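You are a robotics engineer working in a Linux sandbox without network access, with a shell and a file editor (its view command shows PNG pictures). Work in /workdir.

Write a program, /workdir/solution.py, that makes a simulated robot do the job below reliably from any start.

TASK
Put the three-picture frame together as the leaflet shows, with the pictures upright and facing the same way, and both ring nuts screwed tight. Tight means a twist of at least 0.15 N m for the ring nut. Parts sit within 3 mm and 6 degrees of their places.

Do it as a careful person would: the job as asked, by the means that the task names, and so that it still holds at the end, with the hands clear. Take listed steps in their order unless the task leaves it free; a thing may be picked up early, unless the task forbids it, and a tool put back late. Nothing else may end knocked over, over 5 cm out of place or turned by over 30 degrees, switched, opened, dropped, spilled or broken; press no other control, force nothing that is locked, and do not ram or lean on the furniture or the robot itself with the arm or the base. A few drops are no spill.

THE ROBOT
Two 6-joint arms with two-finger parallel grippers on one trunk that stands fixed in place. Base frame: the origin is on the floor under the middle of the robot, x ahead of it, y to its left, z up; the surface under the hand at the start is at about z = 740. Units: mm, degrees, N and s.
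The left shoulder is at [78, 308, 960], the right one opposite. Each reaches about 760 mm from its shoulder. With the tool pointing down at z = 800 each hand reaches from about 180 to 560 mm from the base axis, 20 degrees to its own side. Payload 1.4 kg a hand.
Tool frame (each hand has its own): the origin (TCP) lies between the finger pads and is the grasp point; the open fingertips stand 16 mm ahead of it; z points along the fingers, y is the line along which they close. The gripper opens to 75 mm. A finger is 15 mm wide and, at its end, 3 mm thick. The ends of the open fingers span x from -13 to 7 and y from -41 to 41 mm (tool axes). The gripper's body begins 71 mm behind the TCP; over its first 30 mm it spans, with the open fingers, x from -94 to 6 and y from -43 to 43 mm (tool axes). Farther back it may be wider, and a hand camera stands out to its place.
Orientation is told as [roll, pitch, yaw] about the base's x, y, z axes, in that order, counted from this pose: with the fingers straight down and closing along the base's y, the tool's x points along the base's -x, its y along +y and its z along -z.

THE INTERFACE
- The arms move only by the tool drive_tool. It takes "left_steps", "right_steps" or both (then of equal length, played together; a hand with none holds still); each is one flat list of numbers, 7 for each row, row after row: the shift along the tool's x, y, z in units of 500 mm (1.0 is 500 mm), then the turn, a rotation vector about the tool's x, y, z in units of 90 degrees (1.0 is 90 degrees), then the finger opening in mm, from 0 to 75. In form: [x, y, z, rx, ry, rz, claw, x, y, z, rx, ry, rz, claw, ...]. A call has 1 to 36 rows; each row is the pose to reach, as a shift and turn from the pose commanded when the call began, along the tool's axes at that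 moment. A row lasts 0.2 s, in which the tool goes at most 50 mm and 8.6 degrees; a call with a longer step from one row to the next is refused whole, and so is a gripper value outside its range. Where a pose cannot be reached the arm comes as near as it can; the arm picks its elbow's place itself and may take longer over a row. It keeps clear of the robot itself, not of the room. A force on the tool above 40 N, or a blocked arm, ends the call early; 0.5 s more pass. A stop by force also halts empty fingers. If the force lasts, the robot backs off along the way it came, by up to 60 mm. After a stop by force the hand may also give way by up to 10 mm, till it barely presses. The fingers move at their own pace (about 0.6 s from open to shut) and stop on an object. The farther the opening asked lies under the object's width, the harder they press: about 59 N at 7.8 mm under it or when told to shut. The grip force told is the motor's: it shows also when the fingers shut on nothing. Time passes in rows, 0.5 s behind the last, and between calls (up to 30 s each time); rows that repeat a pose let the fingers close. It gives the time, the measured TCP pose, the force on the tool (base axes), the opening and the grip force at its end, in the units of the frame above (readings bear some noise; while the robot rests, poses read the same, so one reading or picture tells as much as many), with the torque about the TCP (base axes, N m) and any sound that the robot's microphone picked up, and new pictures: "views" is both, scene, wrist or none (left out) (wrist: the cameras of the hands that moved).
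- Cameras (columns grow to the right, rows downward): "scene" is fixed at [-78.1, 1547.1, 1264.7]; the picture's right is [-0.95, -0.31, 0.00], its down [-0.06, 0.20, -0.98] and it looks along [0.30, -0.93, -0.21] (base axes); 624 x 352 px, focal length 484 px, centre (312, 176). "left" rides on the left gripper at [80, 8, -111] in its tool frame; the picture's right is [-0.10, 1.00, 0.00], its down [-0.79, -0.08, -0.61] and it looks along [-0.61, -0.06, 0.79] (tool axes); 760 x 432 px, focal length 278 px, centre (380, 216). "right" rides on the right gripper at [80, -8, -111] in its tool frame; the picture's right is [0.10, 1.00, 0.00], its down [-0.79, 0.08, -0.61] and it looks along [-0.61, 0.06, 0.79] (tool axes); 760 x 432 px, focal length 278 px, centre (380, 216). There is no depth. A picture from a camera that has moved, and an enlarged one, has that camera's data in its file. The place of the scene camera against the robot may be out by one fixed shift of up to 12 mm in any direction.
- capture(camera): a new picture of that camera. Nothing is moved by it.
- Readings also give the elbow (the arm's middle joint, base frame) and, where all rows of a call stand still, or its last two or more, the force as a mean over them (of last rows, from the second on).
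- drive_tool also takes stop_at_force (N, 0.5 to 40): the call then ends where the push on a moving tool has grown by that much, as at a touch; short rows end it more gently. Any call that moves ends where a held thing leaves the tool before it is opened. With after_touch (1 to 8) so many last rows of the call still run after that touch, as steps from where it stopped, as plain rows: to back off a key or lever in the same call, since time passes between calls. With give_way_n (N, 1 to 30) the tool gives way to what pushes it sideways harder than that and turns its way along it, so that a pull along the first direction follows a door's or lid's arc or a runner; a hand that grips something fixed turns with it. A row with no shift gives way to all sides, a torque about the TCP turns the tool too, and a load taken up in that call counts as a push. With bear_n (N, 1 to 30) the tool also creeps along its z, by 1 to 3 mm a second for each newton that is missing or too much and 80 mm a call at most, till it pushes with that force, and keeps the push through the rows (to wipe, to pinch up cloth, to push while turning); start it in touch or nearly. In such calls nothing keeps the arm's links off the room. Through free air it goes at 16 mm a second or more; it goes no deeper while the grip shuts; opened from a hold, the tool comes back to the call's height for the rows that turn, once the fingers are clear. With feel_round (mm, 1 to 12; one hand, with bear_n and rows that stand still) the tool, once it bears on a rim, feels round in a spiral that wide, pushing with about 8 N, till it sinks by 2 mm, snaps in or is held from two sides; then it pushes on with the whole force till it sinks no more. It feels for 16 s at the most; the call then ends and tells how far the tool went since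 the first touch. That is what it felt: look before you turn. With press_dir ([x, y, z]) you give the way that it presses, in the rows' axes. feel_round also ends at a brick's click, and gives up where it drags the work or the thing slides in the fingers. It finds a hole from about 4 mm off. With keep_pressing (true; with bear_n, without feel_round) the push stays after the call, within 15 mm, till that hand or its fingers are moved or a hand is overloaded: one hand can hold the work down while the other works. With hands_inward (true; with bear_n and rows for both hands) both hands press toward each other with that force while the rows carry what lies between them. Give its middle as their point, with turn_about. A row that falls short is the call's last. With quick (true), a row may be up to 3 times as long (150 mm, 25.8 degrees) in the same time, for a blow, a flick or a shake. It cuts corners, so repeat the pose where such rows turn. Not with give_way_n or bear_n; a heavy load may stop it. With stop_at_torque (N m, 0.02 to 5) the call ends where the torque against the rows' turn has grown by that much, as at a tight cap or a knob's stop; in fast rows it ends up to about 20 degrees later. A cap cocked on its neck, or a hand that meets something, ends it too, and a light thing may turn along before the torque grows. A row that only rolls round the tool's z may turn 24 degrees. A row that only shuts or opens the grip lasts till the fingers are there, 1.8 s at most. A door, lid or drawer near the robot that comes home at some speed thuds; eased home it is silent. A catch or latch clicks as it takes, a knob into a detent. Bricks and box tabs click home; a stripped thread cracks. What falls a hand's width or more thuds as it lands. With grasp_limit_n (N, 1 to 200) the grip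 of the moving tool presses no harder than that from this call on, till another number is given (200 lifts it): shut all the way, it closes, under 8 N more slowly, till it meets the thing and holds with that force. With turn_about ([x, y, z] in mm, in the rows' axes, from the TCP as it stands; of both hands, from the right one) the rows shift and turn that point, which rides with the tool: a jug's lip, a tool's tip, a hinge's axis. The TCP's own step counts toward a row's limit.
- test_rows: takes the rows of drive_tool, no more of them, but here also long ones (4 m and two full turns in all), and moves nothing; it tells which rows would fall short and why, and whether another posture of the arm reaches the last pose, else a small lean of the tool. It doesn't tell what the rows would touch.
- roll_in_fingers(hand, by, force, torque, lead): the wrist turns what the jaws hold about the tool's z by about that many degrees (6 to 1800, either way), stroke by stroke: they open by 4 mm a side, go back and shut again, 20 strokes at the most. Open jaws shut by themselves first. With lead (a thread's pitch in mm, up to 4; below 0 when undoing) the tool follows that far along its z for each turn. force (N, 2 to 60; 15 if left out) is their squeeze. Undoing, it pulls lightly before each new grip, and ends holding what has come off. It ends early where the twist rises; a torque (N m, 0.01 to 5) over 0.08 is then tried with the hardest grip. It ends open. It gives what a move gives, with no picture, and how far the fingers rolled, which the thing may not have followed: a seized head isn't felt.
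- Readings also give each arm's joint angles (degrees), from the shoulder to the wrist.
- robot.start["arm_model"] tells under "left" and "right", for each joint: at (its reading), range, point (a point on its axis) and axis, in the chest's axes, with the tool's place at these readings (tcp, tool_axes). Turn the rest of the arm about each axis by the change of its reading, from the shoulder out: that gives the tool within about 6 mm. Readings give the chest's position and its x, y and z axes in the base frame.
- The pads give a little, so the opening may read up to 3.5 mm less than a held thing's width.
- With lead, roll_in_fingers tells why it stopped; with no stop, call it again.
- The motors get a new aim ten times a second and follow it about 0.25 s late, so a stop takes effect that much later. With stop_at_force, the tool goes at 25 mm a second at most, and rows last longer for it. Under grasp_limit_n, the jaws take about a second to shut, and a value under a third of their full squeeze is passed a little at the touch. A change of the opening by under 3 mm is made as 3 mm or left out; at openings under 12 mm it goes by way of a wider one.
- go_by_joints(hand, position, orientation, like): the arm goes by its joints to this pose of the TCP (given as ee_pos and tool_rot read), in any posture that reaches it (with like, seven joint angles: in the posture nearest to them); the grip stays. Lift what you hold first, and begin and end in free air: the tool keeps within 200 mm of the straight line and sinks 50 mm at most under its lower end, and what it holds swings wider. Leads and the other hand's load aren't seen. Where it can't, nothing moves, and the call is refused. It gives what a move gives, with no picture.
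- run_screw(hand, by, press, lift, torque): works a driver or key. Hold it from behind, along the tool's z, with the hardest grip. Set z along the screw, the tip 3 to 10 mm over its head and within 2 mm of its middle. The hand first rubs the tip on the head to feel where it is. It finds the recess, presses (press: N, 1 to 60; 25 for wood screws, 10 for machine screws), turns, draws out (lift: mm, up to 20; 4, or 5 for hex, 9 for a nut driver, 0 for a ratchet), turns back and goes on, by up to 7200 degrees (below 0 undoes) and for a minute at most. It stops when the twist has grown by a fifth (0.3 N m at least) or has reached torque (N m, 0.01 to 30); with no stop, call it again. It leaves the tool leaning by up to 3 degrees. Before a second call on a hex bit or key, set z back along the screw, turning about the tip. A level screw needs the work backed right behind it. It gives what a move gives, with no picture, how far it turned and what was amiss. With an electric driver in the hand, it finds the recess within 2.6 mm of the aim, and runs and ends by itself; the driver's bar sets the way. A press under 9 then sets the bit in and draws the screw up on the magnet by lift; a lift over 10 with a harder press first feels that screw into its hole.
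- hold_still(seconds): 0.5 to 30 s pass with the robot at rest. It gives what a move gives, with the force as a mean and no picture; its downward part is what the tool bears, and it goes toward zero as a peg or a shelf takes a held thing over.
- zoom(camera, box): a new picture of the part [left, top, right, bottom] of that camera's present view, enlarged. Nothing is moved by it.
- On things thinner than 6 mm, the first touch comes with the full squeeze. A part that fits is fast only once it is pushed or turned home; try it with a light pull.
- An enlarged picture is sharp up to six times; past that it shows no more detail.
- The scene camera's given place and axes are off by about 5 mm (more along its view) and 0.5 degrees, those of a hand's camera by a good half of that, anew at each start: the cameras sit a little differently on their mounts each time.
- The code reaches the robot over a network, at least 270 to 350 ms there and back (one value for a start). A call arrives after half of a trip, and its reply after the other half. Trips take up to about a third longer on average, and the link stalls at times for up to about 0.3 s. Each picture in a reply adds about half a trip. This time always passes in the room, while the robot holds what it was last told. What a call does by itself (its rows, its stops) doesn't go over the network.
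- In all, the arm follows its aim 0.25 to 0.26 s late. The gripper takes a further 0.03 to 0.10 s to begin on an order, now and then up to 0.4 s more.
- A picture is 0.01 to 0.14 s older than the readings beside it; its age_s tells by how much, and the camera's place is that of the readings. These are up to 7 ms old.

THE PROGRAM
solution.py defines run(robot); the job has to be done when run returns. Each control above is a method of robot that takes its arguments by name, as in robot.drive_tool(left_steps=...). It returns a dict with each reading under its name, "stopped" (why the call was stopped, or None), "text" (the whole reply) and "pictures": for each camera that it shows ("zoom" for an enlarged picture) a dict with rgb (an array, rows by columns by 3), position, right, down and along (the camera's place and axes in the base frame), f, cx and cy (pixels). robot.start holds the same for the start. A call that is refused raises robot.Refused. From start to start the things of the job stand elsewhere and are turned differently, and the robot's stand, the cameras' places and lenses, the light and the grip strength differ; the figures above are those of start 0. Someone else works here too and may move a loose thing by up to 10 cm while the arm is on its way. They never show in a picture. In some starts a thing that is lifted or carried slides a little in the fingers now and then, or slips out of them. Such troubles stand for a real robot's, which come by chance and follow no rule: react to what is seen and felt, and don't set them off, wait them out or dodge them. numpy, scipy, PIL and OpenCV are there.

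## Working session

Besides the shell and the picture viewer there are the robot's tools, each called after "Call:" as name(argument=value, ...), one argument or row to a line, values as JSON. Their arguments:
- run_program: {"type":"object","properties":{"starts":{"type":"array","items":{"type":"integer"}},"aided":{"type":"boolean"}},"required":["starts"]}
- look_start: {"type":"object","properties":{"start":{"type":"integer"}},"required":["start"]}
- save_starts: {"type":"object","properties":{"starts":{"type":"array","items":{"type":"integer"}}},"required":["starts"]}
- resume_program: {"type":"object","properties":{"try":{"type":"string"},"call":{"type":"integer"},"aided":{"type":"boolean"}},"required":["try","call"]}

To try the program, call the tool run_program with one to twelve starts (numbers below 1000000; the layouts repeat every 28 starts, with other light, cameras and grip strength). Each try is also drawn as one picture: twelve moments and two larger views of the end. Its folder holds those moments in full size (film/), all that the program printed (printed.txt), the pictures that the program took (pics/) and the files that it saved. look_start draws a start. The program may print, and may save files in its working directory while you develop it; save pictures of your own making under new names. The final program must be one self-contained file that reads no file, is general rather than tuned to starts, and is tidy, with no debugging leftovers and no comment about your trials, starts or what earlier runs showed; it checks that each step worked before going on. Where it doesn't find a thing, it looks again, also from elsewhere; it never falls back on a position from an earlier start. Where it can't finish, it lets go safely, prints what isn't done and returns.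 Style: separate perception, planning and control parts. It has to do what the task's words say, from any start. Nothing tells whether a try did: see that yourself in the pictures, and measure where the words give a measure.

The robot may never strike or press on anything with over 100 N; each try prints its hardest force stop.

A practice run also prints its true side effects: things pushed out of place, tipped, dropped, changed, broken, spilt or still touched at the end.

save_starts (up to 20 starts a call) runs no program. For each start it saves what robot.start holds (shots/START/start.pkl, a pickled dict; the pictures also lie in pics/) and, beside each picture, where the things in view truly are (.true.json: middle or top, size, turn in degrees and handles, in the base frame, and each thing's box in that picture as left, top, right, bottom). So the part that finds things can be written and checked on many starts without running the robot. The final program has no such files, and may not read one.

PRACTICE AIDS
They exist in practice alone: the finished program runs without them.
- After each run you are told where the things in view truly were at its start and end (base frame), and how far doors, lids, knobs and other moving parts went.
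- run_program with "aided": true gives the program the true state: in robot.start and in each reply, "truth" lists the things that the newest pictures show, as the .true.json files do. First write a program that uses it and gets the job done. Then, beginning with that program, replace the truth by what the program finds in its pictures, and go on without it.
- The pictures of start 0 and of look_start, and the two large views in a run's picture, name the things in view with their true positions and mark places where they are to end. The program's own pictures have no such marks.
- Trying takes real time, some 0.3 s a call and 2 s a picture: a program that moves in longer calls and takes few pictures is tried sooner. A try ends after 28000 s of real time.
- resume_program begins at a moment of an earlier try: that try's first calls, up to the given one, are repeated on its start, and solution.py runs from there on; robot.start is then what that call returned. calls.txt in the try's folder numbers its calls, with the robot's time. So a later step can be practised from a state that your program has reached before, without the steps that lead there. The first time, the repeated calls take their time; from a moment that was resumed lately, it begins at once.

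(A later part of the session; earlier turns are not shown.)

```bash
cd /workdir && cat src/p60_plan.py src/p61_grips.py src/p70_ctrl.py
```

```text
# ======================================================================================================================
# Planning: clearance, routes and viewpoints
# ======================================================================================================================

class Trouble(Exception):
    """A step cannot go on as planned."""


# The tool's pose on a thing, the thing's width there, the opening to come with, and how awkward the grip is. Only a
# `final` grip can bring the thing to its goal. The fingers go `sink` mm lower than told, and may touch the kinds `brush`.
Grip = namedtuple("Grip", "tool width opening cost sink final brush", defaults=[0.0, True, ()])
Move = namedtuple("Move", "cost hand grip place final")

TRUNK = np.array([((-300, -440, 0), (160, 440, 880)), ((-300, -380, 0), (115, 380, 1100))], float)
# By the number of the link: boxes that enclose an arm, and balls that stand for its forearm and its wrist's motors.
ARM_BOXES = {1: np.array([((-45, -45, -45), (45, 45, 309))], float), 2: np.array([((-45, -45, -45), (290, 45, 105))], float),
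             3: np.array([((-40, -38, -112), (108, 38, -36))], float),
             6: np.array([((-94, -62, -260), (110, 62, -50)), ((-60, -50, -50), (8, 50, 16))], float)}
ARM_BALLS = {2: np.array([(x, 0, 55, 45) for x in (60, 130, 190, 245)], float), 3: np.array([(73, 0, -74, 46)], float)}


def box_distance(points, boxes):
    """How far points lie outside the nearest box; below zero inside one."""
    flat = np.ascontiguousarray(points.reshape(-1, 3).T)[:, None]
    beyond = np.maximum(boxes[:, 0].T[..., None] - flat, flat - boxes[:, 1].T[..., None])
    return (np.linalg.norm(np.maximum(beyond, 0), axis=0) + np.minimum(beyond.max(0), 0)).min(0).reshape(points.shape[:-1])


def strain(q):
    """How near a posture is to a straight elbow or to the end of a joint's range; infinite where there is none."""
    room = np.minimum(q - JOINT_RANGES[0], JOINT_RANGES[1] - q) / (15, 15, 45, 15, 15, 12)
    return np.nan_to_num(np.square(np.maximum(1 - room, 0)).sum(-1), nan=np.inf)


def joint_path(side, corners, length=32.0, degrees=6.0):
    """Joint angles, row by row, along straight joint-space legs; the tool starts and stops softly."""
    fine = np.concatenate([np.linspace(a, b, 40)[bool(k):] for k, (a, b) in enumerate(zip(corners, corners[1:]))])
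    steps = offset(tool_at(side, fine[:-1]), tool_at(side, fine[1:]))
    rows = np.r_[0, np.cumsum(np.maximum(np.linalg.norm(steps[:, :3], axis=1) / length, np.linalg.norm(steps[:, 3:], axis=1) / degrees))]
    pace = np.ones(int(rows[-1]) + 3)
    pace[[0, -1]], pace[[1, -2]] = 0.3, 0.7
    marks = np.cumsum(pace) / pace.sum() * rows[-1]
    return np.stack([np.interp(marks, rows, column) for column in fine.T], 1)


class Planner:
    """Finds poses and routes that are within reach and clear of everything on the map."""
    DETOUR = 0.45

    def __init__(self, world):
        self.world = world

    def clearance(self, T, balls, but=()):
        """For each pose, the gap between balls that ride on it and the table and the things. What a hand holds
        is about to move, and counts as larger."""
        points = np.ascontiguousarray(apply(T, balls[:, :3]).reshape(-1, 3).T)
        gap, radii = points[2] - TABLE + FLOOR_GIVE, np.resize(balls[:, 3], points.shape[1])
        for thing in self.world.things:
            if thing not in but:
                back, kind = inv(thing.pose), thing.kind
                local = back[:3, :3] @ points + back[:3, 3:]
                near = (np.abs(local - kind.middle[:, None]) - kind.half[:, None]).max(0) < radii + 65
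                if near.any():
                    gap[near] = np.minimum(gap[near], box_distance(local[:, near].T, kind.bounds) - 25 * isinstance(thing.carrier, Hand))
        return (gap - radii).reshape(*T.shape[:-2], -1).min(-1)

    def arm_clearance(self, hand, q, but=()):
        poses = hand.links(q)
        return np.min([self.clearance(poses[..., k, :, :], balls, but) for k, balls in ARM_BALLS.items()], 0)

    def load(self, hand):
        return [thing for thing in self.world.things if thing.carrier is hand]

    def bulk(self, hand):
        """The balls of a hand and of what it carries."""
        loads = [np.c_[apply(thing.place, thing.kind.balls[:, :3]), thing.kind.balls[:, 3]] for thing in self.load(hand)]
        return np.concatenate([gripper_balls(hand.opening)] + loads)

    def room(self, hand, q):
        """For each posture, the gap between the things and an arm with what it carries."""
        return np.minimum(self.clearance(hand.tool_at(q), self.bulk(hand), self.load(hand)), self.arm_clearance(hand, q, self.load(hand)))

    def elbow_room(self, hand, q):
        """The same for the gap to the rest of the robot."""
        poses, balls = hand.links(q), {6: self.bulk(hand)[::3], **ARM_BALLS}
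        points = np.concatenate([apply(poses[:, k], some[:, :3]) for k, some in balls.items()], 1)
        other = next(other for other in self.world.hands.values() if other is not hand)
        theirs = other.links(other.joints)
        gaps = [box_distance(apply(inv(theirs[k]), points), boxes) for k, boxes in ARM_BOXES.items()] + [box_distance(points, TRUNK)]
        gaps[-1][:, len(balls[6]):] = np.inf
        return (np.min(gaps, 0) - np.concatenate(list(balls.values()))[:, 3]).min(1)

    def raised(self, hand, q, height):
        """Postures that take the tool straight up, and draw it in toward the shoulder where it has to be."""
        T = tool_at(hand.side, q)
        inward = unit((shoulder(hand.side) - T[:3, 3]) * (1, 1, 0))
        for drawn in (0, 0.3, 0.6, 1.0):
            way = joints_for(hand.side, pose(np.outer(np.linspace(0, height, 1 + height // 25), drawn * inward + EZ)) @ T)
            if np.isfinite(way).all():
                return [q, *way[1:]]
        return [q]

    def route(self, hand, goal):
        """Joint angles that lead to the posture `goal`, over the things if the straight way is not clear."""
        if not np.isfinite(goal).all():
            raise Trouble(f"the {hand.side} arm cannot reach")
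        start, options = hand.joints, []
        ends = np.minimum(self.room(hand, np.array([start, goal])), 20)
        apart = min(self.elbow_room(hand, start[None])[0] - 2, 15)
        for first, last in sorted(itertools.product((0, 50, 100, 150), repeat=2), key=sum):
            corners = self.raised(hand, start, first) + self.raised(hand, goal, last)[::-1]
            probe = joint_path(hand.side, corners, 8.0, 3.0)
            poses = hand.tool_at(probe)
            aside = [np.linalg.norm(poses[:, :2, 3] - poses[k, :2, 3], axis=1) + np.abs(probe - probe[k])[:, 4:].max(1) for k in (0, -1)]
            wanted = np.minimum(np.minimum(ends[0] + 0.3 * aside[0], ends[1] + 0.3 * aside[1]) - 2, 20) - 20 * (aside[0] < 5)
            short = max((wanted - self.room(hand, probe)).max(), (apart - self.elbow_room(hand, probe[::3])).max())
            if short <= 0:
                return joint_path(hand.side, corners)
            options.append((short, corners))
        short, corners = min(options, key=lambda option: option[0])
        note('ROUTE short', short)
        if short > 10:
            raise Trouble(f"the {hand.side} arm has no clear way")
        return joint_path(hand.side, corners)

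    def viewpoint(self, hand, points, distance, wanted, room=25.0):
        """A posture in which the camera sees some points past the fingers, looking along `wanted` if it can."""
        points = np.reshape(points, (-1, 3))
        middle, ray = points.mean(0), unit(np.array([-0.36, 0, 1]))
        azimuth = np.degrees(np.arctan2(*(middle - shoulder(hand.side))[1::-1]))
        swing, lean, roll, far = lattice(range(-90, 91, 30), range(-10, 71, 10), range(-90, 91, 30), (1.0, 1.25, 1.6)).T
        R = turn(2, azimuth + swing) @ turn(1, -lean) @ turn(2, roll) @ FINGERS_DOWN
        poses = pose(middle) @ R @ pose(-hand.mount[:3, 3] - np.outer(distance * far, ray))
        q, seen = hand.joints_for(poses), apply(inv(poses @ hand.mount), points)
        lost = hidden(seen.reshape(-1, 3), [(inv(hand.mount), gripper_boxes(hand.opening), 2.0)]).reshape(len(poses), -1)
        lost |= (np.abs(seen[..., :2]) > seen[..., 2:] * (1.3, 0.73)).any(-1)
        cost = 0.5 * strain(q) + np.abs(q - hand.joints).max(1) / 150 + 2 * (far - 1) + 2 * lost.mean(1)
        cost += 3 * (1 - ((R[:, :3, :3] @ ray) @ unit(np.atleast_2d(wanted)).T).max(1))
        screens = [(hand.camera @ place, boxes, grow) for place, boxes, grow in self.world.blockers(hand, hand)]
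        order = np.argsort(cost)[:np.isfinite(cost).sum()]
        for some in (order[k:k + 60] for k in range(0, len(order), 60)):
            for k in some[(self.room(hand, q[some]) > room) & (self.elbow_room(hand, q[some]) > 40)]:
                back = inv(poses[k] @ hand.mount)
                sight = apply(back, [middle])
                if not hidden(sight - 30 * unit(sight), [(back @ T, boxes, grow) for T, boxes, grow in screens])[0]:
                    return q[k]
        raise Trouble(f"the {hand.side} camera cannot be brought there")

    def effort(self, hand, places, grips, but=(), gap=3.0):
        """How awkward each grip is on a thing at these places (the first is where it is taken or let go), with the
        hand's way in and way up; infinite where it is impossible."""
        tools = stack([places])[None] @ stack([grip.tool for grip in grips])[:, None]
        ways = np.concatenate([tools[:, :1] @ shift(z=-45), tools, shift(z=25) @ tools[:, -1:]], 1)
        q = hand.joints_for(ways)
        strains = strain(q)
        cost = strains.mean(1) + 3 * strains[:, 1:-1].max(1)
        sorts = [(grip.opening, grip.width, grip.brush) for grip in grips]
        for sort in {sort for sort, value in zip(sorts, cost) if np.isfinite(value)}:
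            some = np.isfinite(cost) & [other == sort for other in sorts]
            wide, narrow = gripper_balls(sort[0]), gripper_balls(sort[1] + 6)
            ignored = [*but, *(thing for thing in self.world.things if thing.kind in sort[2])]
            room = np.c_[self.clearance(ways[some, :2], wide, ignored), self.clearance(ways[some, 1:], narrow, ignored),
                         self.arm_clearance(hand, q[some], but) - 8,
                         (box_distance(apply(ways[some], wide[:, :3]), TRUNK) - wide[:, 3]).min(-1) - 12].min(1)
            cost[some] += np.where(room < gap, np.inf, 0.2 * np.exp((gap - np.maximum(room, gap)) / 5))
        return cost

    def next_move(self, thing, grips, goals, spots=(), shunned=()):
        """The first move on the easiest way to one of the goals, by way of spots on the table where that is needed:
        the cost of the whole way, the hand, the grip, and where to put the thing. Tool poses near the shunned
        ones have failed before."""
        hands = list(self.world.hands.values())
        own = [thing] + [rider for rider in self.world.things if rider.carrier is thing]

        def efforts(places, but):
            return np.array([[self.effort(hand, place, grips, but) for hand in hands] for place in places])

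        def prices(place):
            tools = place @ stack([grip.tool for grip in grips])
            return np.array([grip.cost for grip in grips]) + sum(0.5 * np.exp(-np.square(offset(tool, tools) / 20).sum(1)) for tool in shunned)

        here = efforts([thing.pose], [thing])[0] + prices(thing.pose)
        keep = [k for k, grip in enumerate(grips) if grip.final or k in np.argsort(here.min(0))[:12]]
        grips, here = [grips[k] for k in keep], here[:, keep]
        barred = np.array([0 if grip.final else np.inf for grip in grips])
        places, there, rest = list(goals), efforts(goals, own) + barred, np.zeros(len(goals))
        if (here + there).min() > self.DETOUR and len(spots):
            places, there = places + list(spots), np.concatenate([there, efforts(spots, own)])
            rest = np.r_[rest, np.full(len(spots), np.inf)]
            retake = there[len(goals):] + np.array([prices(spot) for spot in spots])[:, None] + barred + self.DETOUR
            for _ in range(3):
                rest[len(goals):] = (retake + (there + rest[:, None, None]).min(0)).min((1, 2))
        total = here + there + rest[:, None, None]
        place, hand, grip = np.unravel_index(total.argmin(), total.shape)
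        return Move(total.min(), hands[hand], grips[grip], stack([places[place]])[0], place < len(goals))

    def easiest(self, thing, grip, places, costs):
        """The easiest of some places, which have their own costs, for a thing as it has come to lie in the fingers."""
        grip = grip._replace(tool=inv(thing.place))
        efforts = [self.effort(thing.carrier, place, [grip], [thing], 1.0)[0] for place in places]
        return stack([places[np.argmin(np.minimum(efforts, 3) + costs)]])[0]


def grip_at(point, frame, lean, bite=0.0):
    """The tool's pose with its fingers `lean` degrees off the frame's -z, and `point` `bite` mm ahead of the TCP."""
    return pose(point) @ frame @ turn(1, -lean) @ FINGERS_DOWN @ shift(z=-bite)


def post_grips(beside_rod):
    """Grips across the grooves, across the faces and, shallow enough to stay in front of a rod, on the near flange."""
    by_grooves = [Grip(grip_at((0, 0, 70), turn(2, yaw), lean), 17.9, 42, (lean - 15) ** 2 / 4000 + 0.4 * (lean < 0), final=not beside_rod)
                  for yaw in (0, 180) for lean in range(-30, 51, 10)]
    by_faces = [Grip(grip_at((0, 0, 70), turn(2, yaw), lean), 20.0, 42, 0.1 + (lean - 5) ** 2 / 2500 + 0.4 * (lean < 0), final=lean >= 0)
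                for yaw in (90, 270) for lean in range(-30, 51, 10)]
    by_flange = [Grip(grip_at((0, 0, 74), turn(2, yaw) @ shift(x=-back), lean), 17.9, 42, 0.1 + (lean - 30) ** 2 / 4000, brush=(FOOT,))
                 for yaw in (0, 180) for lean, back in ((35, 19), (45, 17), (55, 17))]
    return by_grooves + by_faces + by_flange * beside_rod


def card_grips():
    """Grips across the edges and, for where those are out of reach, across the faces."""
    return ([Grip(grip_at((0, 0, 60), np.eye(4), lean, 8), 70.0, WIDEST, (lean - 25) ** 2 / 5000) for lean in range(10, 61, 5)]
            + [Grip(grip_at((0, 0, 60), turn(2, yaw) @ shift(x=along), lean, 8), 5.0, 30, 1.2 + (lean - 20) ** 2 / 5000 + (along / 60) ** 2)
               for yaw in (90, 270) for along in (0, -12, -22) for lean in range(10, 56, 5)])


def head_grips():
    return [Grip(grip_at((0, 0, 8), turn(2, yaw) @ shift(x=along), lean, 9.7 + lean / 10), 34.0, 56, (lean - 20) ** 2 / 5000 + (along / 40) ** 2)
            for yaw in (90, 270) for along in (0, -15, -30) for lean in range(0, 41, 5)]


def lying_tool(point, frame, lean, width, height):
    """The tool's pose on a point of a nut that lies as LYING tells, with the lowest fingertip this high."""
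    tool = grip_at(apply(LYING, point), frame, lean, 10)
    tips = apply(tool, gripper_balls(width + 6)[:, :3])
    lowest = tips[np.abs(tips[:, 2] - tips[:, 2].min()) < 0.5].mean(0)
    aside = (apply(LYING, point) - lowest) @ frame[:3, 0] * frame[:3, 0] * (1, 1, 0) * min(abs(lean) / 30, 1) * (0.6 if lean > 0 else 0.3)
    return inv(LYING) @ pose(aside) @ shift(z=height - lowest[2]) @ tool


def lying_nut_grips():
    """Grips across the barrel, the higher ones for a nut next to a rim, and across the edges of the ring."""
    grips = [Grip(lying_tool(RING, turn(2, 0), -32, 24.0, 0.7), 24.0, 42, 0.15, 1.5)]
    for yaw, skew, lean, roll in itertools.product((0, 180), (-30, -15, 0, 15, 30), (-12, 0, 15, 30, 42), (-30, -15, 0, 15, 30)):
        frame, width = turn(2, yaw + skew) @ turn(0, roll), 16.0 + abs(skew) / 8
        cost = (lean ** 2 + 3 * roll ** 2 + 4 * skew ** 2) / 12000
        grips.append(Grip(lying_tool((0, 0, 6), frame, lean, 16.0, 1.5 - abs(roll) // 30 / 2), width, width + 10, cost, 0.0, skew == 0 and abs(roll) < 20))
        if abs(roll) < 20:
            grips.append(Grip(lying_tool((0, 0, 6), frame, lean, 16.0, 6.5 - 0.1 * abs(roll)), width, width + 10, cost + 0.7, 1.5, False))
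        if roll == 0 and abs(skew) < 20:
            grips.append(Grip(lying_tool(RING, frame, lean, 24.0, 0.7), 24.0, 34, cost + 0.15, 1.5, False))
    return grips


def standing_nut_grips():
    return [turning_grip(yaw, lean) for yaw in (0, 70, 90, 110, 180, 250, 270, 290) for lean in (10, 20, 30, 40)]


def turning_grip(yaw, lean):
    """A grip from above on an upright nut: on its barrel, or at a yaw of 0 or 180 on the edges of its ring."""
    return Grip(grip_at((0, 0, 7), turn(2, yaw), lean, 16), 16.0 if yaw % 180 else 24.0, 44, lean ** 2 / 8000 + 0.1 * (yaw % 180 == 0))


# ======================================================================================================================
# Control: the link to the robot, and arms that make up for their own friction
# ======================================================================================================================

class Link:
    """Makes the calls, and hands every reading on to the map."""

    def __init__(self, robot, world):
        self.robot, self.world = robot, world
        self.read(robot.start)

    def call(self, control, **arguments):
        try:
            reply = getattr(self.robot, control)(**arguments)
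        except self.robot.Refused as refusal:
            raise Trouble(f"{control} was refused: {refusal}") from refusal
        self.read(reply)
        return reply

    def read(self, reply):
        for side, hand in self.world.hands.items():
            if side + "_ee_pos" not in reply:
                continue
            q = np.delete(np.array(reply[side + "_joint angles"], float), 2)
            tool = pose(reply[side + "_ee_pos"], Rotation.from_euler("xyz", reply[side + "_tool_rot"], degrees=True).as_matrix())
            J = joint_jacobian(side, q)
            q += np.linalg.solve(J.T @ J + 0.5 * np.eye(6), J.T @ offset(tool_at(side, q), tool @ FINGERS_DOWN))
            if hand.reading is not None:
                hand.play = np.clip(hand.play - (q - hand.reading) / 0.15, -1, 1)
                self.world.moved(hand, np.abs(q - hand.reading).max())
            hand.reading, hand.opening = q, float(reply[side + "_grip_width"])


class Arm:
    """Moves one hand. A joint stops short of its command by a lag that depends on the way it last went;
    the commands lead by that lag, which is learned as the arm moves."""
    FRICTION = np.array([0.38, 0.8, 0.68, 0.42, 0.42, 0.4])
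    CREEP_GAIN = np.array([0.3, 0.3, 0.3, 1, 1, 0.7])

    def __init__(self, link, hand):
        self.link, self.hand, self.side = link, hand, hand.side
        self.commanded, self.jaws = None, WIDEST
        self.centre, self.band = np.zeros(6), self.FRICTION.copy()
        self.synchronise()

    def synchronise(self):
        """Gives the arm an absolute command, so that the rows that follow start from a known pose."""
        q = np.clip(self.hand.reading + self.centre, *JOINT_RANGES)
        self.commanded, tool = tool_at(self.side, self.hand.reading), tool_at(self.side, q)
        angles = Rotation.from_matrix((tool @ inv(FINGERS_DOWN))[:3, :3]).as_euler("xyz", degrees=True)
        with suppress(Trouble):
            self.link.call("go_by_joints", hand=self.side, position=tool[:3, 3].tolist(), orientation=angles.tolist(), like=np.insert(q, 2, 0).tolist())
            self.commanded = tool

    def send(self, poses, jaws=None, **options):
        """Commands these poses, a row each. Any stop is trouble, unless it only tells that something shifted in the
        jaws as they moved."""
        standing, self.jaws = jaws is not None, self.jaws if jaws is None else float(jaws)
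        poses = stepped(stack([self.commanded, poses]), 45, 8)
        while len(poses):
            rows = np.c_[offset(self.commanded, poses) / (500, 500, 500, 90, 90, 90), np.full(len(poses), self.jaws)][:36]
            rows = rows[np.maximum.accumulate(np.linalg.norm(rows[:, 3:6], axis=1)) < 1.9]
            reply = self.link.call("drive_tool", **{self.side + "_steps": rows.ravel().tolist()}, **options)
            self.commanded, poses = poses[len(rows) - 1], poses[len(rows):]
            astray = np.linalg.norm(self.commanded[:3, 3] - tool_at(self.side, self.hand.reading)[:3, 3]) > 35
            if reply["stopped"] or astray:
                self.synchronise()
                if not standing:
                    raise Trouble(f"the {self.side} arm was stopped: {reply['stopped'] or 'it fell short'}")
                return self.link.call("drive_tool", **{self.side + "_steps": [0, 0, 0, 0, 0, 0, self.jaws] * 3})
        return reply

    def follow(self, path, learn=0.4, **options):
        """Takes the joints along a path. Where nothing is in the way, the share `learn` of the miss corrects the lag,
        and so does the creeping of joints that were to stay still."""
        hand, path = self.hand, np.asarray(path, float)
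        if not np.isfinite(path).all():
            raise Trouble(f"the {self.side} arm cannot reach")
        anchor = start = hand.joints
        way, run, aims = np.zeros(6), np.zeros(6), []
        for q in path:
            going = np.abs(q - anchor) > np.where(way == np.sign(q - anchor), 0.0, 0.03)
            turned = going & (np.sign(q - anchor) != way)
            run = np.where(turned, 0, run) + going * np.abs(q - anchor)
            way, anchor = np.where(going, np.sign(q - anchor), way), np.where(going, q, anchor)
            aims.append(anchor + way * self.band * np.interp(run, (0, 0.1, 0.8, 2), (0.2, 0.62, 0.8, 1)))
        reply = self.send(tool_at(self.side, np.array(aims) + self.centre), **options)
        hand.play = np.where(run > 1.0, -way, hand.play)
        short = learn * np.clip(anchor - hand.joints, -1, 1) * (run > 0.5)
        crept = np.clip(hand.joints - start, -1, 1) * (run == 0) * (learn > 0)
        self.centre = np.clip(self.centre + 0.8 * short - self.CREEP_GAIN * (crept + 0.3 * self.band * np.clip(crept / 0.2, -1, 1) ** 3), -1, 1)
        self.band = np.clip(self.band + 0.2 * short * way, 0.6 * self.FRICTION, 1.5 * self.FRICTION)
        return reply

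    def glide(self, *goals, pace=6.0, about=(0, 0, 0), **options):
        """Goes through the tool poses on straight lines for the tool's point `about`, by `pace` mm a row.
        A wrist joint that would only stick and slip is held still, and the big joints make up for it."""
        hand, point = self.hand, pose(about)
        poses = stepped(stack([hand.pose, *goals]) @ point, pace, min(0.6 * pace, 5.0)) @ inv(point)
        path = np.clip(hand.joints_for(poses, loosely=True), *JOINT_RANGES)
        if np.abs(offset(poses, hand.tool_at(path))).max() > 8:
            raise Trouble(f"the {self.side} arm cannot reach")
        still = (np.abs(path - hand.joints).max(0) < 0.55) & (np.arange(6) > 2)
        J = (adjoint(inv(point)) @ joint_jacobian(self.side, hand.joints))[:3]
        withheld = (path - hand.joints) * still
        path = path - withheld + np.pad(withheld @ np.linalg.solve(J[:, :3], J).T, ((0, 0), (0, 3)))
        return self.follow(path, **options)

    def trim(self, step):
        """Turns some joints by small angles. Each swings out first, so that it always comes in from the same side."""
        out = -np.array([1.2, 1.8, 1.8, 2, 2, 2.5]) * (step != 0)
        self.follow(self.hand.joints + step + np.outer((0.7, 1, 1, 0.75, 0.5, 0.3, 0.15, 0.05, 0), out), learn=0.45)

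    def dip(self, degrees):
        """Lowers the tool by the shoulder alone: the other joints stay stuck, so the way is known exactly."""
        self.follow(self.hand.joints + np.outer((0.6, 1), degrees * np.eye(6)[1]), learn=0)

    def set_jaws(self, opening, rows=3, **options):
        return self.send(stack([self.commanded] * rows), opening, **options)


class Eye:
    """Takes pictures with one hand's camera and corrects the map by them."""

    def __init__(self, link, hand):
        self.link, self.world, self.hand = link, link.world, hand
        first = Shot(link.robot.start["pictures"][hand.side])
        self.focal, self.size = first.f, first.size

    def shoot(self, points=None, margin=12.0):
        """The whole picture, or the closest enlargement that shows these points with a margin in mm."""
        if points is not None:
            seen = apply(inv(self.hand.camera), np.reshape(points, (-1, 3)))
            pixels = self.focal * seen[:, :2] / np.maximum(seen[:, 2:], 1) + self.size / 2
            rim = self.focal * margin / max(seen[:, 2].min(), 50)
            half = self.size / 2 * max(1 / 6, ((np.ptp(pixels, axis=0) + 2 * rim) / self.size).max())
            if half[0] < 0.42 * self.size[0]:
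                middle = np.clip((pixels.min(0) + pixels.max(0)) / 2, half, self.size - half)
                reply = self.link.call("zoom", camera=self.hand.side, box=np.r_[middle - half, middle + half].tolist())
                return Shot(reply["pictures"]["zoom"])
        return Shot(self.link.call("capture", camera=self.hand.side)["pictures"][self.hand.side])

    def trial(self, shot, body, shape=None):
        """Fits a thing where it is expected. The fit agrees if enough of the outline lies there, and the thing
        counts as found if enough of it shows as well."""
        seen, _, doubt = self.world.expect(body, self.hand)
        shape = shape or body.kind.shape
        fit = fit_shape(shape, seen, shot, self.world.blockers(self.hand, body), doubt + shape.error)
        step = offset(seen, fit.seen)
        fit.agrees = fit.support > max(0.55, 0.95 - 0.05 * fit.pieces) and step @ np.linalg.solve(doubt + shape.error, step) < 60
        fit.found = fit.agrees and fit.pieces >= 8
        return fit

    def fit(self, shot, body, shape=None):
        """Fits a thing, and corrects the map if the fit agrees."""
        fit = self.trial(shot, body, shape)
        if fit.agrees:
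            self.world.saw(body, self.hand, fit, (shape or body.kind.shape).error)
        return fit
```

```bash
cd /workdir && cat src/p80_skills.py src/p85_survey.py
```

```text
# ======================================================================================================================
# Control: skills
# ======================================================================================================================

Lookout = namedtuple("Lookout", "hand joints")
# Where one try after another is aimed, in units of the tolerance, in case the pictures mislead a little.
DITHER = 1.3 * np.array([(0, 0), (0, 0), (0, 0), (1, 0), (-1, 0), (0, 1), (0, -1), (0, 0)])


def sparing_step(J, miss):
    """The step that mends most of a miss with the fewest joints, since each joint that moves adds its own error."""
    count = J.shape[1]
    masks = lattice(*[(0, 1)] * count)[1:]
    steps = np.array([-np.linalg.solve((J * mask).T @ (J * mask) + 0.05 * np.eye(count), (J * mask).T @ miss) for mask in masks])
    return np.clip(steps[np.argmin(np.linalg.norm(miss + steps @ J.T, axis=1) + 0.3 * masks.sum(1))], -3, 3)


class Worker:
    """Looks at things, takes them, carries them and lowers them into places."""

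    def __init__(self, robot):
        self.world = Map()
        self.link, self.planner = Link(robot, self.world), Planner(self.world)
        self.left, self.right = self.hands = tuple(self.world.hands.values())
        self.arms = {hand: Arm(self.link, hand) for hand in self.hands}
        self.eyes = {hand: Eye(self.link, hand) for hand in self.hands}
        self.move, self.home, self.shunned = None, None, []

    def other(self, hand):
        return self.left if hand is self.right else self.right

    def go(self, hand, q):
        self.arms[hand].follow(self.planner.route(hand, q))

    def park(self, hand):
        q = joints_for(hand.side, shift(260, -430 * SENSE[hand.side], 1000) @ FINGERS_DOWN)
        if np.abs(q - hand.joints).max() > 3:
            self.go(hand, q)

    def calibrate(self, hand):
        """Finds where the camera sits on the hand, from the fingers that it sees."""
        for opening in (30, 48):
            self.arms[hand].set_jaws(opening)
            shot = self.eyes[hand].shoot(apply(hand.pose, [(0, -opening / 2, 5), (0, opening / 2, 5)]))
            self.eyes[hand].fit(shot, hand, finger_shape(hand.opening))

    def look(self, hand, thing, *others, frame=None, margin=10.0):
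        """Fits a thing, and others with it, in the closest picture of it (or of the points `frame`) that the camera
        gives from where it is. Tells whether the thing was found, along with one of the others at least."""
        shot = self.eyes[hand].shoot(apply(thing.pose, thing.kind.balls[:, :3]) if frame is None else frame, margin)
        around = [self.eyes[hand].fit(shot, body).found for body in others]
        return self.eyes[hand].fit(shot, thing).found and (any(around) or not others)

    def look_from(self, lookouts, frames, thing, *others, margin=10.0):
        """The same for several frames from each lookout; a lookout without joint angles is where its hand is."""
        def way(lookout):
            return 0 if lookout.joints is None else np.abs(lookout.joints - lookout.hand.joints).max()

        found = []
        for lookout in sorted(lookouts, key=way):
            if way(lookout) > 3:
                self.go(*lookout)
            found.append(any([self.look(lookout.hand, thing, *others, frame=frame, margin=margin) for frame in frames]))
        return found

    def take(self, hand, thing, grip):
        arm = self.arms[hand]
        self.park(self.other(hand))
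        arm.set_jaws(grip.opening, 1)
        self.go(hand, hand.joints_for(thing.pose @ grip.tool @ shift(z=-45)))
        self.shunned.append(thing.pose @ grip.tool)
        if not self.look(hand, thing, margin=15):
            self.world.loosen(thing, spread([3] * 3, [3] * 3))
            if not self.look(hand, thing, margin=25):
                raise Trouble(f"the {thing.kind.name} is not where it was")
        room = min((grip.opening - grip.width) / 2 - 1.5, 3.0)
        for tries in range(7):
            arm.glide(thing.pose @ grip.tool @ shift(z=-22), pace=8, learn=0.7)
            self.look(hand, thing)
            note('  near', offset(thing.pose @ grip.tool @ shift(z=-22), hand.pose))
            if abs(offset(hand.pose, thing.pose @ grip.tool @ shift(z=-22))[1]) < room + 0.08 * tries:
                break
            arm.glide(thing.pose @ grip.tool @ shift(z=-40), pace=10, learn=0)
        arm.glide(shift(z=-grip.sink) @ thing.pose @ grip.tool, pace=7, learn=0)
        miss, self.home = offset(thing.pose @ grip.tool, hand.pose), thing.pose
        if miss[2] < -4.5:
            note('take', thing.kind.name, hand.side, 'miss', miss)
            raise Trouble(f"the fingers do not get around the {thing.kind.name}")
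        for rider in self.world.things:
            if rider.carrier is thing:
                self.world.hand_over(rider, None)
        arm.set_jaws(0, 2)
        note('take', thing.kind.name, hand.side, 'miss', miss, 'width', hand.opening)
        if not -5.0 < hand.opening - grip.width < 1.5:
            raise Trouble(f"the {thing.kind.name} is not in the fingers")
        lever = adjoint(grip.tool)
        self.world.put(thing, inv(grip.tool @ nudge(miss * (1, 0, 1, 0, 1, 0))), lever @ (spread(2, 1, 2, 5, 8, 5) if thing.kind is NUT else spread(1, 0.3, 1, 0.4, 1.5, 0.4)) @ lever.T, hand)
        arm.glide(shift(z=25) @ hand.pose, pace=8, learn=0)
        self.check_hold(thing)
        self.shunned.pop()

    def check_hold(self, thing, *others, lookouts=(), frames=(None,)):
        """Looks at a thing in the fingers, where it may have slid."""
        lever = adjoint(inv(thing.place))
        for slide, margin in ((spread(0.3, 0.05, 0.3, 0.1, 0.5, 0.1), 10), (spread(4, 0.3, 4, 1, 8, 1), 25)):
            self.world.loosen(thing, lever @ slide @ lever.T)
            found = self.look_from(lookouts or [Lookout(thing.carrier, None)], frames, thing, *others, margin=margin)
            if all(found):
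                break
        if not any(found):
            raise Trouble(f"the {thing.kind.name} is not seen where it should be")

    def carry(self, thing, place):
        self.go(thing.carrier, thing.carrier.joints_for(place @ inv(thing.place)))

    def let_go(self, thing, opening, base=None):
        hand = thing.carrier
        self.world.hand_over(thing, base)
        self.world.loosen(thing, spread([1] * 3, [1] * 3))
        self.arms[hand].set_jaws(opening, 3)
        self.arms[hand].glide(hand.pose @ shift(z=-40), pace=10, learn=0)

    def put_down(self, thing, place, opening):
        hand = thing.carrier
        self.carry(thing, shift(z=20) @ place)
        self.check_hold(thing)
        for depth in (5, 9, 13):
            self.arms[hand].glide(shift(z=-depth) @ place @ inv(thing.place), pace=4, learn=0)
            note('put down', depth, thing.pose[:3, 3] - place[:3, 3])
            if thing.pose[2, 3] - place[2, 3] > 2.5 - depth:
                break
        self.let_go(thing, opening)

    def fetch(self, thing, grips, goals, spots=()):
        """Gets a thing into a hand in such a way that it can be brought to one of the goals."""
        for _ in range(5):
            if thing.carrier is None:
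                self.move = move = self.planner.next_move(thing, grips, goals, spots, self.shunned)
                note('move', thing.kind.name, '%.2f' % move.cost, move.hand.side, 'lean %.0f' % (180 - tilt_of(move.grip.tool)), move.grip.width, move.place[:3, 3], move.final)
                if not np.isfinite(move.cost):
                    break
                self.take(move.hand, thing, move.grip)
            if self.move.final:
                costs = [np.abs(offset(stack([goal])[0], self.move.place)).max() / 300 for goal in goals]
                return self.move._replace(place=self.planner.easiest(thing, self.move.grip, goals, costs))
            turns, spots = np.arange(-30, 31, 10), [spot for spot in spots if np.abs(offset(spot, self.move.place)).max() > 5]
            places = pose(self.move.place[:3, 3]) @ turn(2, turns) @ pose(R=self.move.place[:3, :3])
            self.put_down(thing, self.planner.easiest(thing, self.move.grip, places, np.abs(turns) / 40), self.move.grip.opening)
            self.world.loosen(thing, spread([1] * 3, [2] * 3))
            self.look(self.move.hand, thing)
        raise Trouble(f"no way was found to take the {thing.kind.name}")

    def held(self):
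        return next((thing for thing in self.world.things if isinstance(thing.carrier, Hand)), None)

    def caught(self, thing):
        """Whether a held thing is still among others, so that it would drag them along."""
        return self.planner.clearance(thing.pose[None], thing.kind.balls, [thing])[0] < 0

    def draw_clear(self, hand):
        """Takes a hand straight up, till it is clear of everything along with what it holds."""
        poses = shift(z=np.arange(0.0, 121, 10)) @ hand.pose
        poses = poses[np.minimum.accumulate(np.isfinite(hand.joints_for(poses)).all(1))]
        clear = np.flatnonzero(self.planner.room(hand, hand.joints_for(poses)) > 15) if len(poses) else []
        if len(poses) > 1 and 0 not in clear:
            self.arms[hand].glide(poses[clear[0] if len(clear) else -1], pace=8, learn=0)

    def aim(self, thing, base, place, points, look, within, height=8.0):
        """Hovers a held thing over its pose `place` on `base`, such that a dip of the shoulder brings its `points`
        `within` so many mm (along x and y) of where they are then. `look()` brings the map up to date.
        Returns the degrees of dip for each mm, and the height that the thing hovers at."""
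        hand = thing.carrier
        arm, joints = self.arms[hand], [0, 1, 2, 5][:2 + len(points)]

        def misses(q):
            now, lower = (apply(inv(base.pose) @ hand.tool_at(q + dip * np.eye(6)[1]) @ thing.place, points) for dip in (0, 1))
            away = now - apply(place, points)
            aside = (away - (lower - now) * away[:, 2:] / (lower - now)[:, 2:])[:, :2]
            return np.r_[(aside / within).ravel(), (away[:, 2].min() - height) / 3], (now - lower)[:, 2].mean()

        def askew():
            now = inv(base.pose) @ thing.pose
            return np.abs(offset(place, now)[3:]).max() > 2.5 or np.ptp(apply(now, points)[:, 2]) > 6

        fresh = False
        for trims in range(15):
            if trims == 0 or askew():
                arm.glide(*(base.pose @ shift(z=np.array([height + 10, height + 2])) @ place @ inv(thing.place)),
                          about=apply(thing.place, points).mean(0), learn=0.7)
                note('  level', offset(base.pose @ place, thing.pose)[3:], arm.centre)
            else:
                miss = misses(hand.joints)[0]
                J = np.array([misses(hand.joints + 0.1 * np.eye(6)[k])[0] - miss for k in joints]).T / 0.1
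                step, before = np.eye(6)[joints].T @ sparing_step(J, miss), hand.joints
                arm.trim(step)
                note('      trim', step, hand.joints - before - step)
            if trims == 0 or trims % 5 == 4 or np.abs(misses(hand.joints)[0]).max() < 1 + 0.06 * trims:
                look()
                fresh = True
            miss, sink = misses(hand.joints)
            note('  aim', trims, 'seen' if fresh else '    ', miss[:-1].reshape(-1, 2).ravel() * np.tile(within, len(points)), 'h %.1f' % (height + 3 * miss[-1]), offset(base.pose @ place, thing.pose)[3:])
            fresh = False
            if np.abs(miss).max() < 1 + 0.06 * trims and not askew():
                break
        if np.abs(miss).max() > 3:
            raise Trouble(f"the {thing.kind.name} cannot be brought over its place")
        return 1 / sink, height + 3 * miss[-1]

    def peck(self, thing, base, place, points, look, within, depth, tries=0):
        """Aims, and dips to `depth` mm below the place. Returns the degrees of dip for each mm."""
        rate, height = self.aim(thing, base, shift(*DITHER[tries] * within) @ place, points, look, within)
        self.arms[thing.carrier].dip(rate * (height + depth))
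        note('  PECK c%d' % CALLS[0], *(apply(inv(base.pose) @ thing.pose, points) - apply(place, points)))
        return rate

    def lower(self, thing, base, places, about=(0, 0, 0), pace=4.0):
        self.arms[thing.carrier].glide(*(base.pose @ stack(places) @ inv(thing.place)), about=apply(thing.place, about), pace=pace, learn=0)
# ======================================================================================================================
# Control: taking stock of the table
# ======================================================================================================================

class Surveyor(Worker):
    """Looks over the table, from one outlook after another, till all things of the job are on the map."""
    STOCK = {FOOT: 1, LEAFLET: 1, HEAD: 1, POST: 4, CARD: 3, TRAY: 2, NUT: 2}
    # For the left hand, and mirrored for the right one: the TCP's place, its forward lean and its yaw.
    OUTLOOKS = (((330, 90, 1010, 18, -10), (300, 340, 1020, 12, 0), (350, 280, 1000, 28, 0)),
                ((420, 200, 960, 15, -20), (280, 430, 980, 25, -15), (430, 300, 960, 20, 0)),
                ((270, 200, 990, 0, 0), (360, 20, 980, 10, -25), (300, 480, 1000, 10, 20), (400, 420, 980, 30, 10)))

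    def __init__(self, robot):
        super().__init__(robot)
        self.strayed, self.bar = set(), 0.0

    def every(self, kind):
        return [thing for thing in self.world.things if thing.kind is kind]

    def missing(self):
        return [kind for kind, count in self.STOCK.items() if len(self.every(kind)) < count]

    def loose(self, kind):
        """The things of a kind that are not yet part of the frame."""
        return [thing for thing in self.every(kind) if not isinstance(thing.carrier, Thing)]

    def survey(self):
        """Forgets what stands on the table, apart from the frame, and finds it anew. Poor fits are taken only after
        the first outlooks have shown no better ones."""
        for thing in [thing for thing in self.world.things if thing.carrier is None and thing.kind not in (FOOT, HOLDER)]:
            self.world.remove(thing)
        self.shunned, self.strayed = self.shunned[-6:], set(self.hands)
        for outlooks, self.bar in zip(self.OUTLOOKS, (0.75, 0.7, 0.0)):
            for hand in self.hands:
                for x, y, z, lean, yaw in outlooks:
                    if self.missing() or outlooks is self.OUTLOOKS[0]:
                        side = -SENSE[hand.side]
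                        self.go(hand, joints_for(hand.side, shift(x, side * y, z) @ turn(2, side * yaw) @ turn(1, -lean) @ FINGERS_DOWN))
                        self.scan(hand)
                self.park(hand)
        self.strayed.clear()
        for thing in [thing for thing in self.world.things if thing.kind in (POST, CARD, HEAD) and thing.carrier is None]:
            self.world.rests(thing, (0, 0, 0), self.floor_under(thing), 0.5)

    def floor_under(self, thing):
        return TABLE + 5 * any(np.all(np.abs(apply(inv(tray.pose), thing.pose[:3, 3])[:2]) < (160, 100)) for tray in self.every(TRAY))

    def inspect(self, thing):
        """Finds a small thing anew from close by, along with what is around it."""
        point = apply(thing.pose, thing.kind.middle)
        hand = self.left if point[1] > 0 else self.right
        self.park(self.other(hand))
        self.world.remove(thing)
        for wanted in ((0.5, 0, -1), (0.4, 0.7, -1), (0.4, -0.7, -1)):
            self.go(hand, self.planner.viewpoint(hand, point, 260, wanted, 50))
            self.scan(hand)
            if thing.kind not in self.missing():
                return self.every(thing.kind)[-1]
        raise Trouble(f"the {thing.kind.name} is not where it was")

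    def scan(self, hand):
        """Checks the large things that are known in the hand's whole picture, and looks for the missing ones.
        The foot rail comes first, since all else is placed against it."""
        shot = self.eyes[hand].shoot()
        overview = Overview(shot, hand.camera)
        if hand in self.strayed:
            if not (self.orient(hand, overview) if self.every(FOOT) else self.seek(hand, overview, FOOT)):
                return
            self.strayed.remove(hand)
        for thing in [thing for kind in (FOOT, HEAD, POST, TRAY, LEAFLET) for thing in self.every(kind) if kind is not POST or thing.carrier is None]:
            if np.linalg.norm(thing.pose[:3, 3] - hand.camera[:3, 3]) < Overview.RANGE:
                self.eyes[hand].fit(shot, thing)
        for kind in self.missing():
            self.seek(hand, overview, kind)

    def orient(self, hand, overview):
        """Ties a hand to the frame, though either of them may be far from where the map has it."""
        foot, clue, memory = self.every(FOOT)[0], CLUES[FOOT], self.world.memory()
        parts = [thing for kind in (HEAD, FOOT, POST) for thing in self.every(kind) if foot in (thing, thing.carrier)]

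        def trial(ground):
            self.world.recall(memory)
            if ground is not None:
                if foot.carrier:
                    self.world.loosen(foot.carrier, spread(60, 60, 0, 0, 0, 15))
                self.world.glimpsed(foot, hand, ground @ clue.rests[0], 1.3 * clue.step, clue.spin)
            fits = [self.eyes[hand].fit(overview.shot, part) for part in parts]
            note('ORIENT', hand.side, ground is not None and ground[:2, 3], *['%.2f/%d' % (fit.support, fit.pieces) for fit in fits])
            share = sum(fit.support * fit.pieces for fit in fits) / (sum(fit.pieces for fit in fits) + 4)
            return share * any(fit.found for fit in fits) - 0.05 * (ground is not None)

        grounds, scores = [None], [trial(None)]
        while len(grounds) < 4 and max(scores) < 0.72:
            self.world.recall(memory)
            ground = overview.guess(clue, hand.camera, self.world.blockers(hand)[:2], grounds[1:])
            if ground is None:
                break
            grounds.append(ground)
            scores.append(trial(ground))
        self.world.recall(memory)
        return max(scores) > 0.6 and trial(grounds[np.argmax(scores)]) > 0.6

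    def seek(self, hand, overview, kind):
        """Looks closely at the likely places for things of a kind; tells whether all of them are known then."""
        tried = []
        while kind in self.missing() and len(tried) < 8:
            ground = self.guess(hand, overview, kind, tried)
            if ground is None:
                break
            tried.append(ground)
            self.discover(hand, kind, ground)
        return kind not in self.missing()

    def guess(self, hand, overview, kind, tried):
        """The likeliest place for a thing that is neither tried nor taken by a known thing."""
        back = inv(hand.camera)
        known = [thing for thing in self.world.things if thing.kind not in (TRAY, PEG) and (kind is NUT or thing.carrier not in self.every(TRAY))]
        blockers = self.world.blockers(hand)[:2] + [(back @ thing.pose, thing.kind.bounds, 3.0) for thing in known]
        taken = tried + [thing.pose for thing in self.every(kind) if kind is TRAY]
        return overview.guess(CLUES[kind], hand.camera, blockers, taken)

    def suppose(self, hand, kind, ground, rest):
        """Puts a thing on the map as it was glimpsed, with the holder, collar or stand that it comes in."""
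        clue, lever = CLUES[kind], adjoint(inv(rest))
        thing = self.world.add(kind, ground @ rest, lever @ spread(1000, 1000, clue.give, clue.sway, clue.sway, 300) @ lever.T)
        self.world.glimpsed(thing, hand, thing.pose, 1.3 * clue.step, clue.spin)
        if kind in SUPPORTS:
            self.world.add(SUPPORTS[kind], np.eye(4), 1e-4 * np.eye(6), thing)
        return thing

    def discover(self, hand, kind, ground):
        """Looks closely at a place where a thing may be, and keeps the thing on the map if its outline is there."""
        eye, clue, fits = self.eyes[hand], CLUES[kind], []
        shot = eye.shoot(np.concatenate([apply(ground @ rest, corners_of(box)) for rest in clue.rests for box in kind.bounds]), 12)
        for rest in clue.rests:
            thing = self.suppose(hand, kind, ground, rest)
            fits.append(eye.trial(shot, thing))
            self.world.remove(thing)
        fit, rest = max(zip(fits, clue.rests), key=lambda pair: pair[0].found * pair[0].support * pair[0].pieces / (pair[0].pieces + 10))
        note_discovery(hand, kind, shot, ground, fit, fits, hand.camera @ fit.seen @ inv(rest), self.world.blockers(hand))
        if fit.found and fit.support > max(clue.support, self.bar) and fit.pieces >= clue.pieces:
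            turned = yaw_of(inv(ground) @ hand.camera @ fit.seen @ inv(rest))
            thing = self.suppose(hand, kind, ground @ turn(2, turned), rest)
            self.world.saw(thing, hand, fit, kind.shape.error)
            if kind is CARD:
                thing.hue = art_hue(shot, fit.seen)
            if kind is TRAY:
                for fixture, place in LEFT_FIXTURES if thing.pose[1, 3] > 0 else RIGHT_FIXTURES:
                    self.world.add(fixture, turn(2, 180 * (thing.pose[0, 0] < 0)) @ place, 1e-4 * np.eye(6), thing)
```

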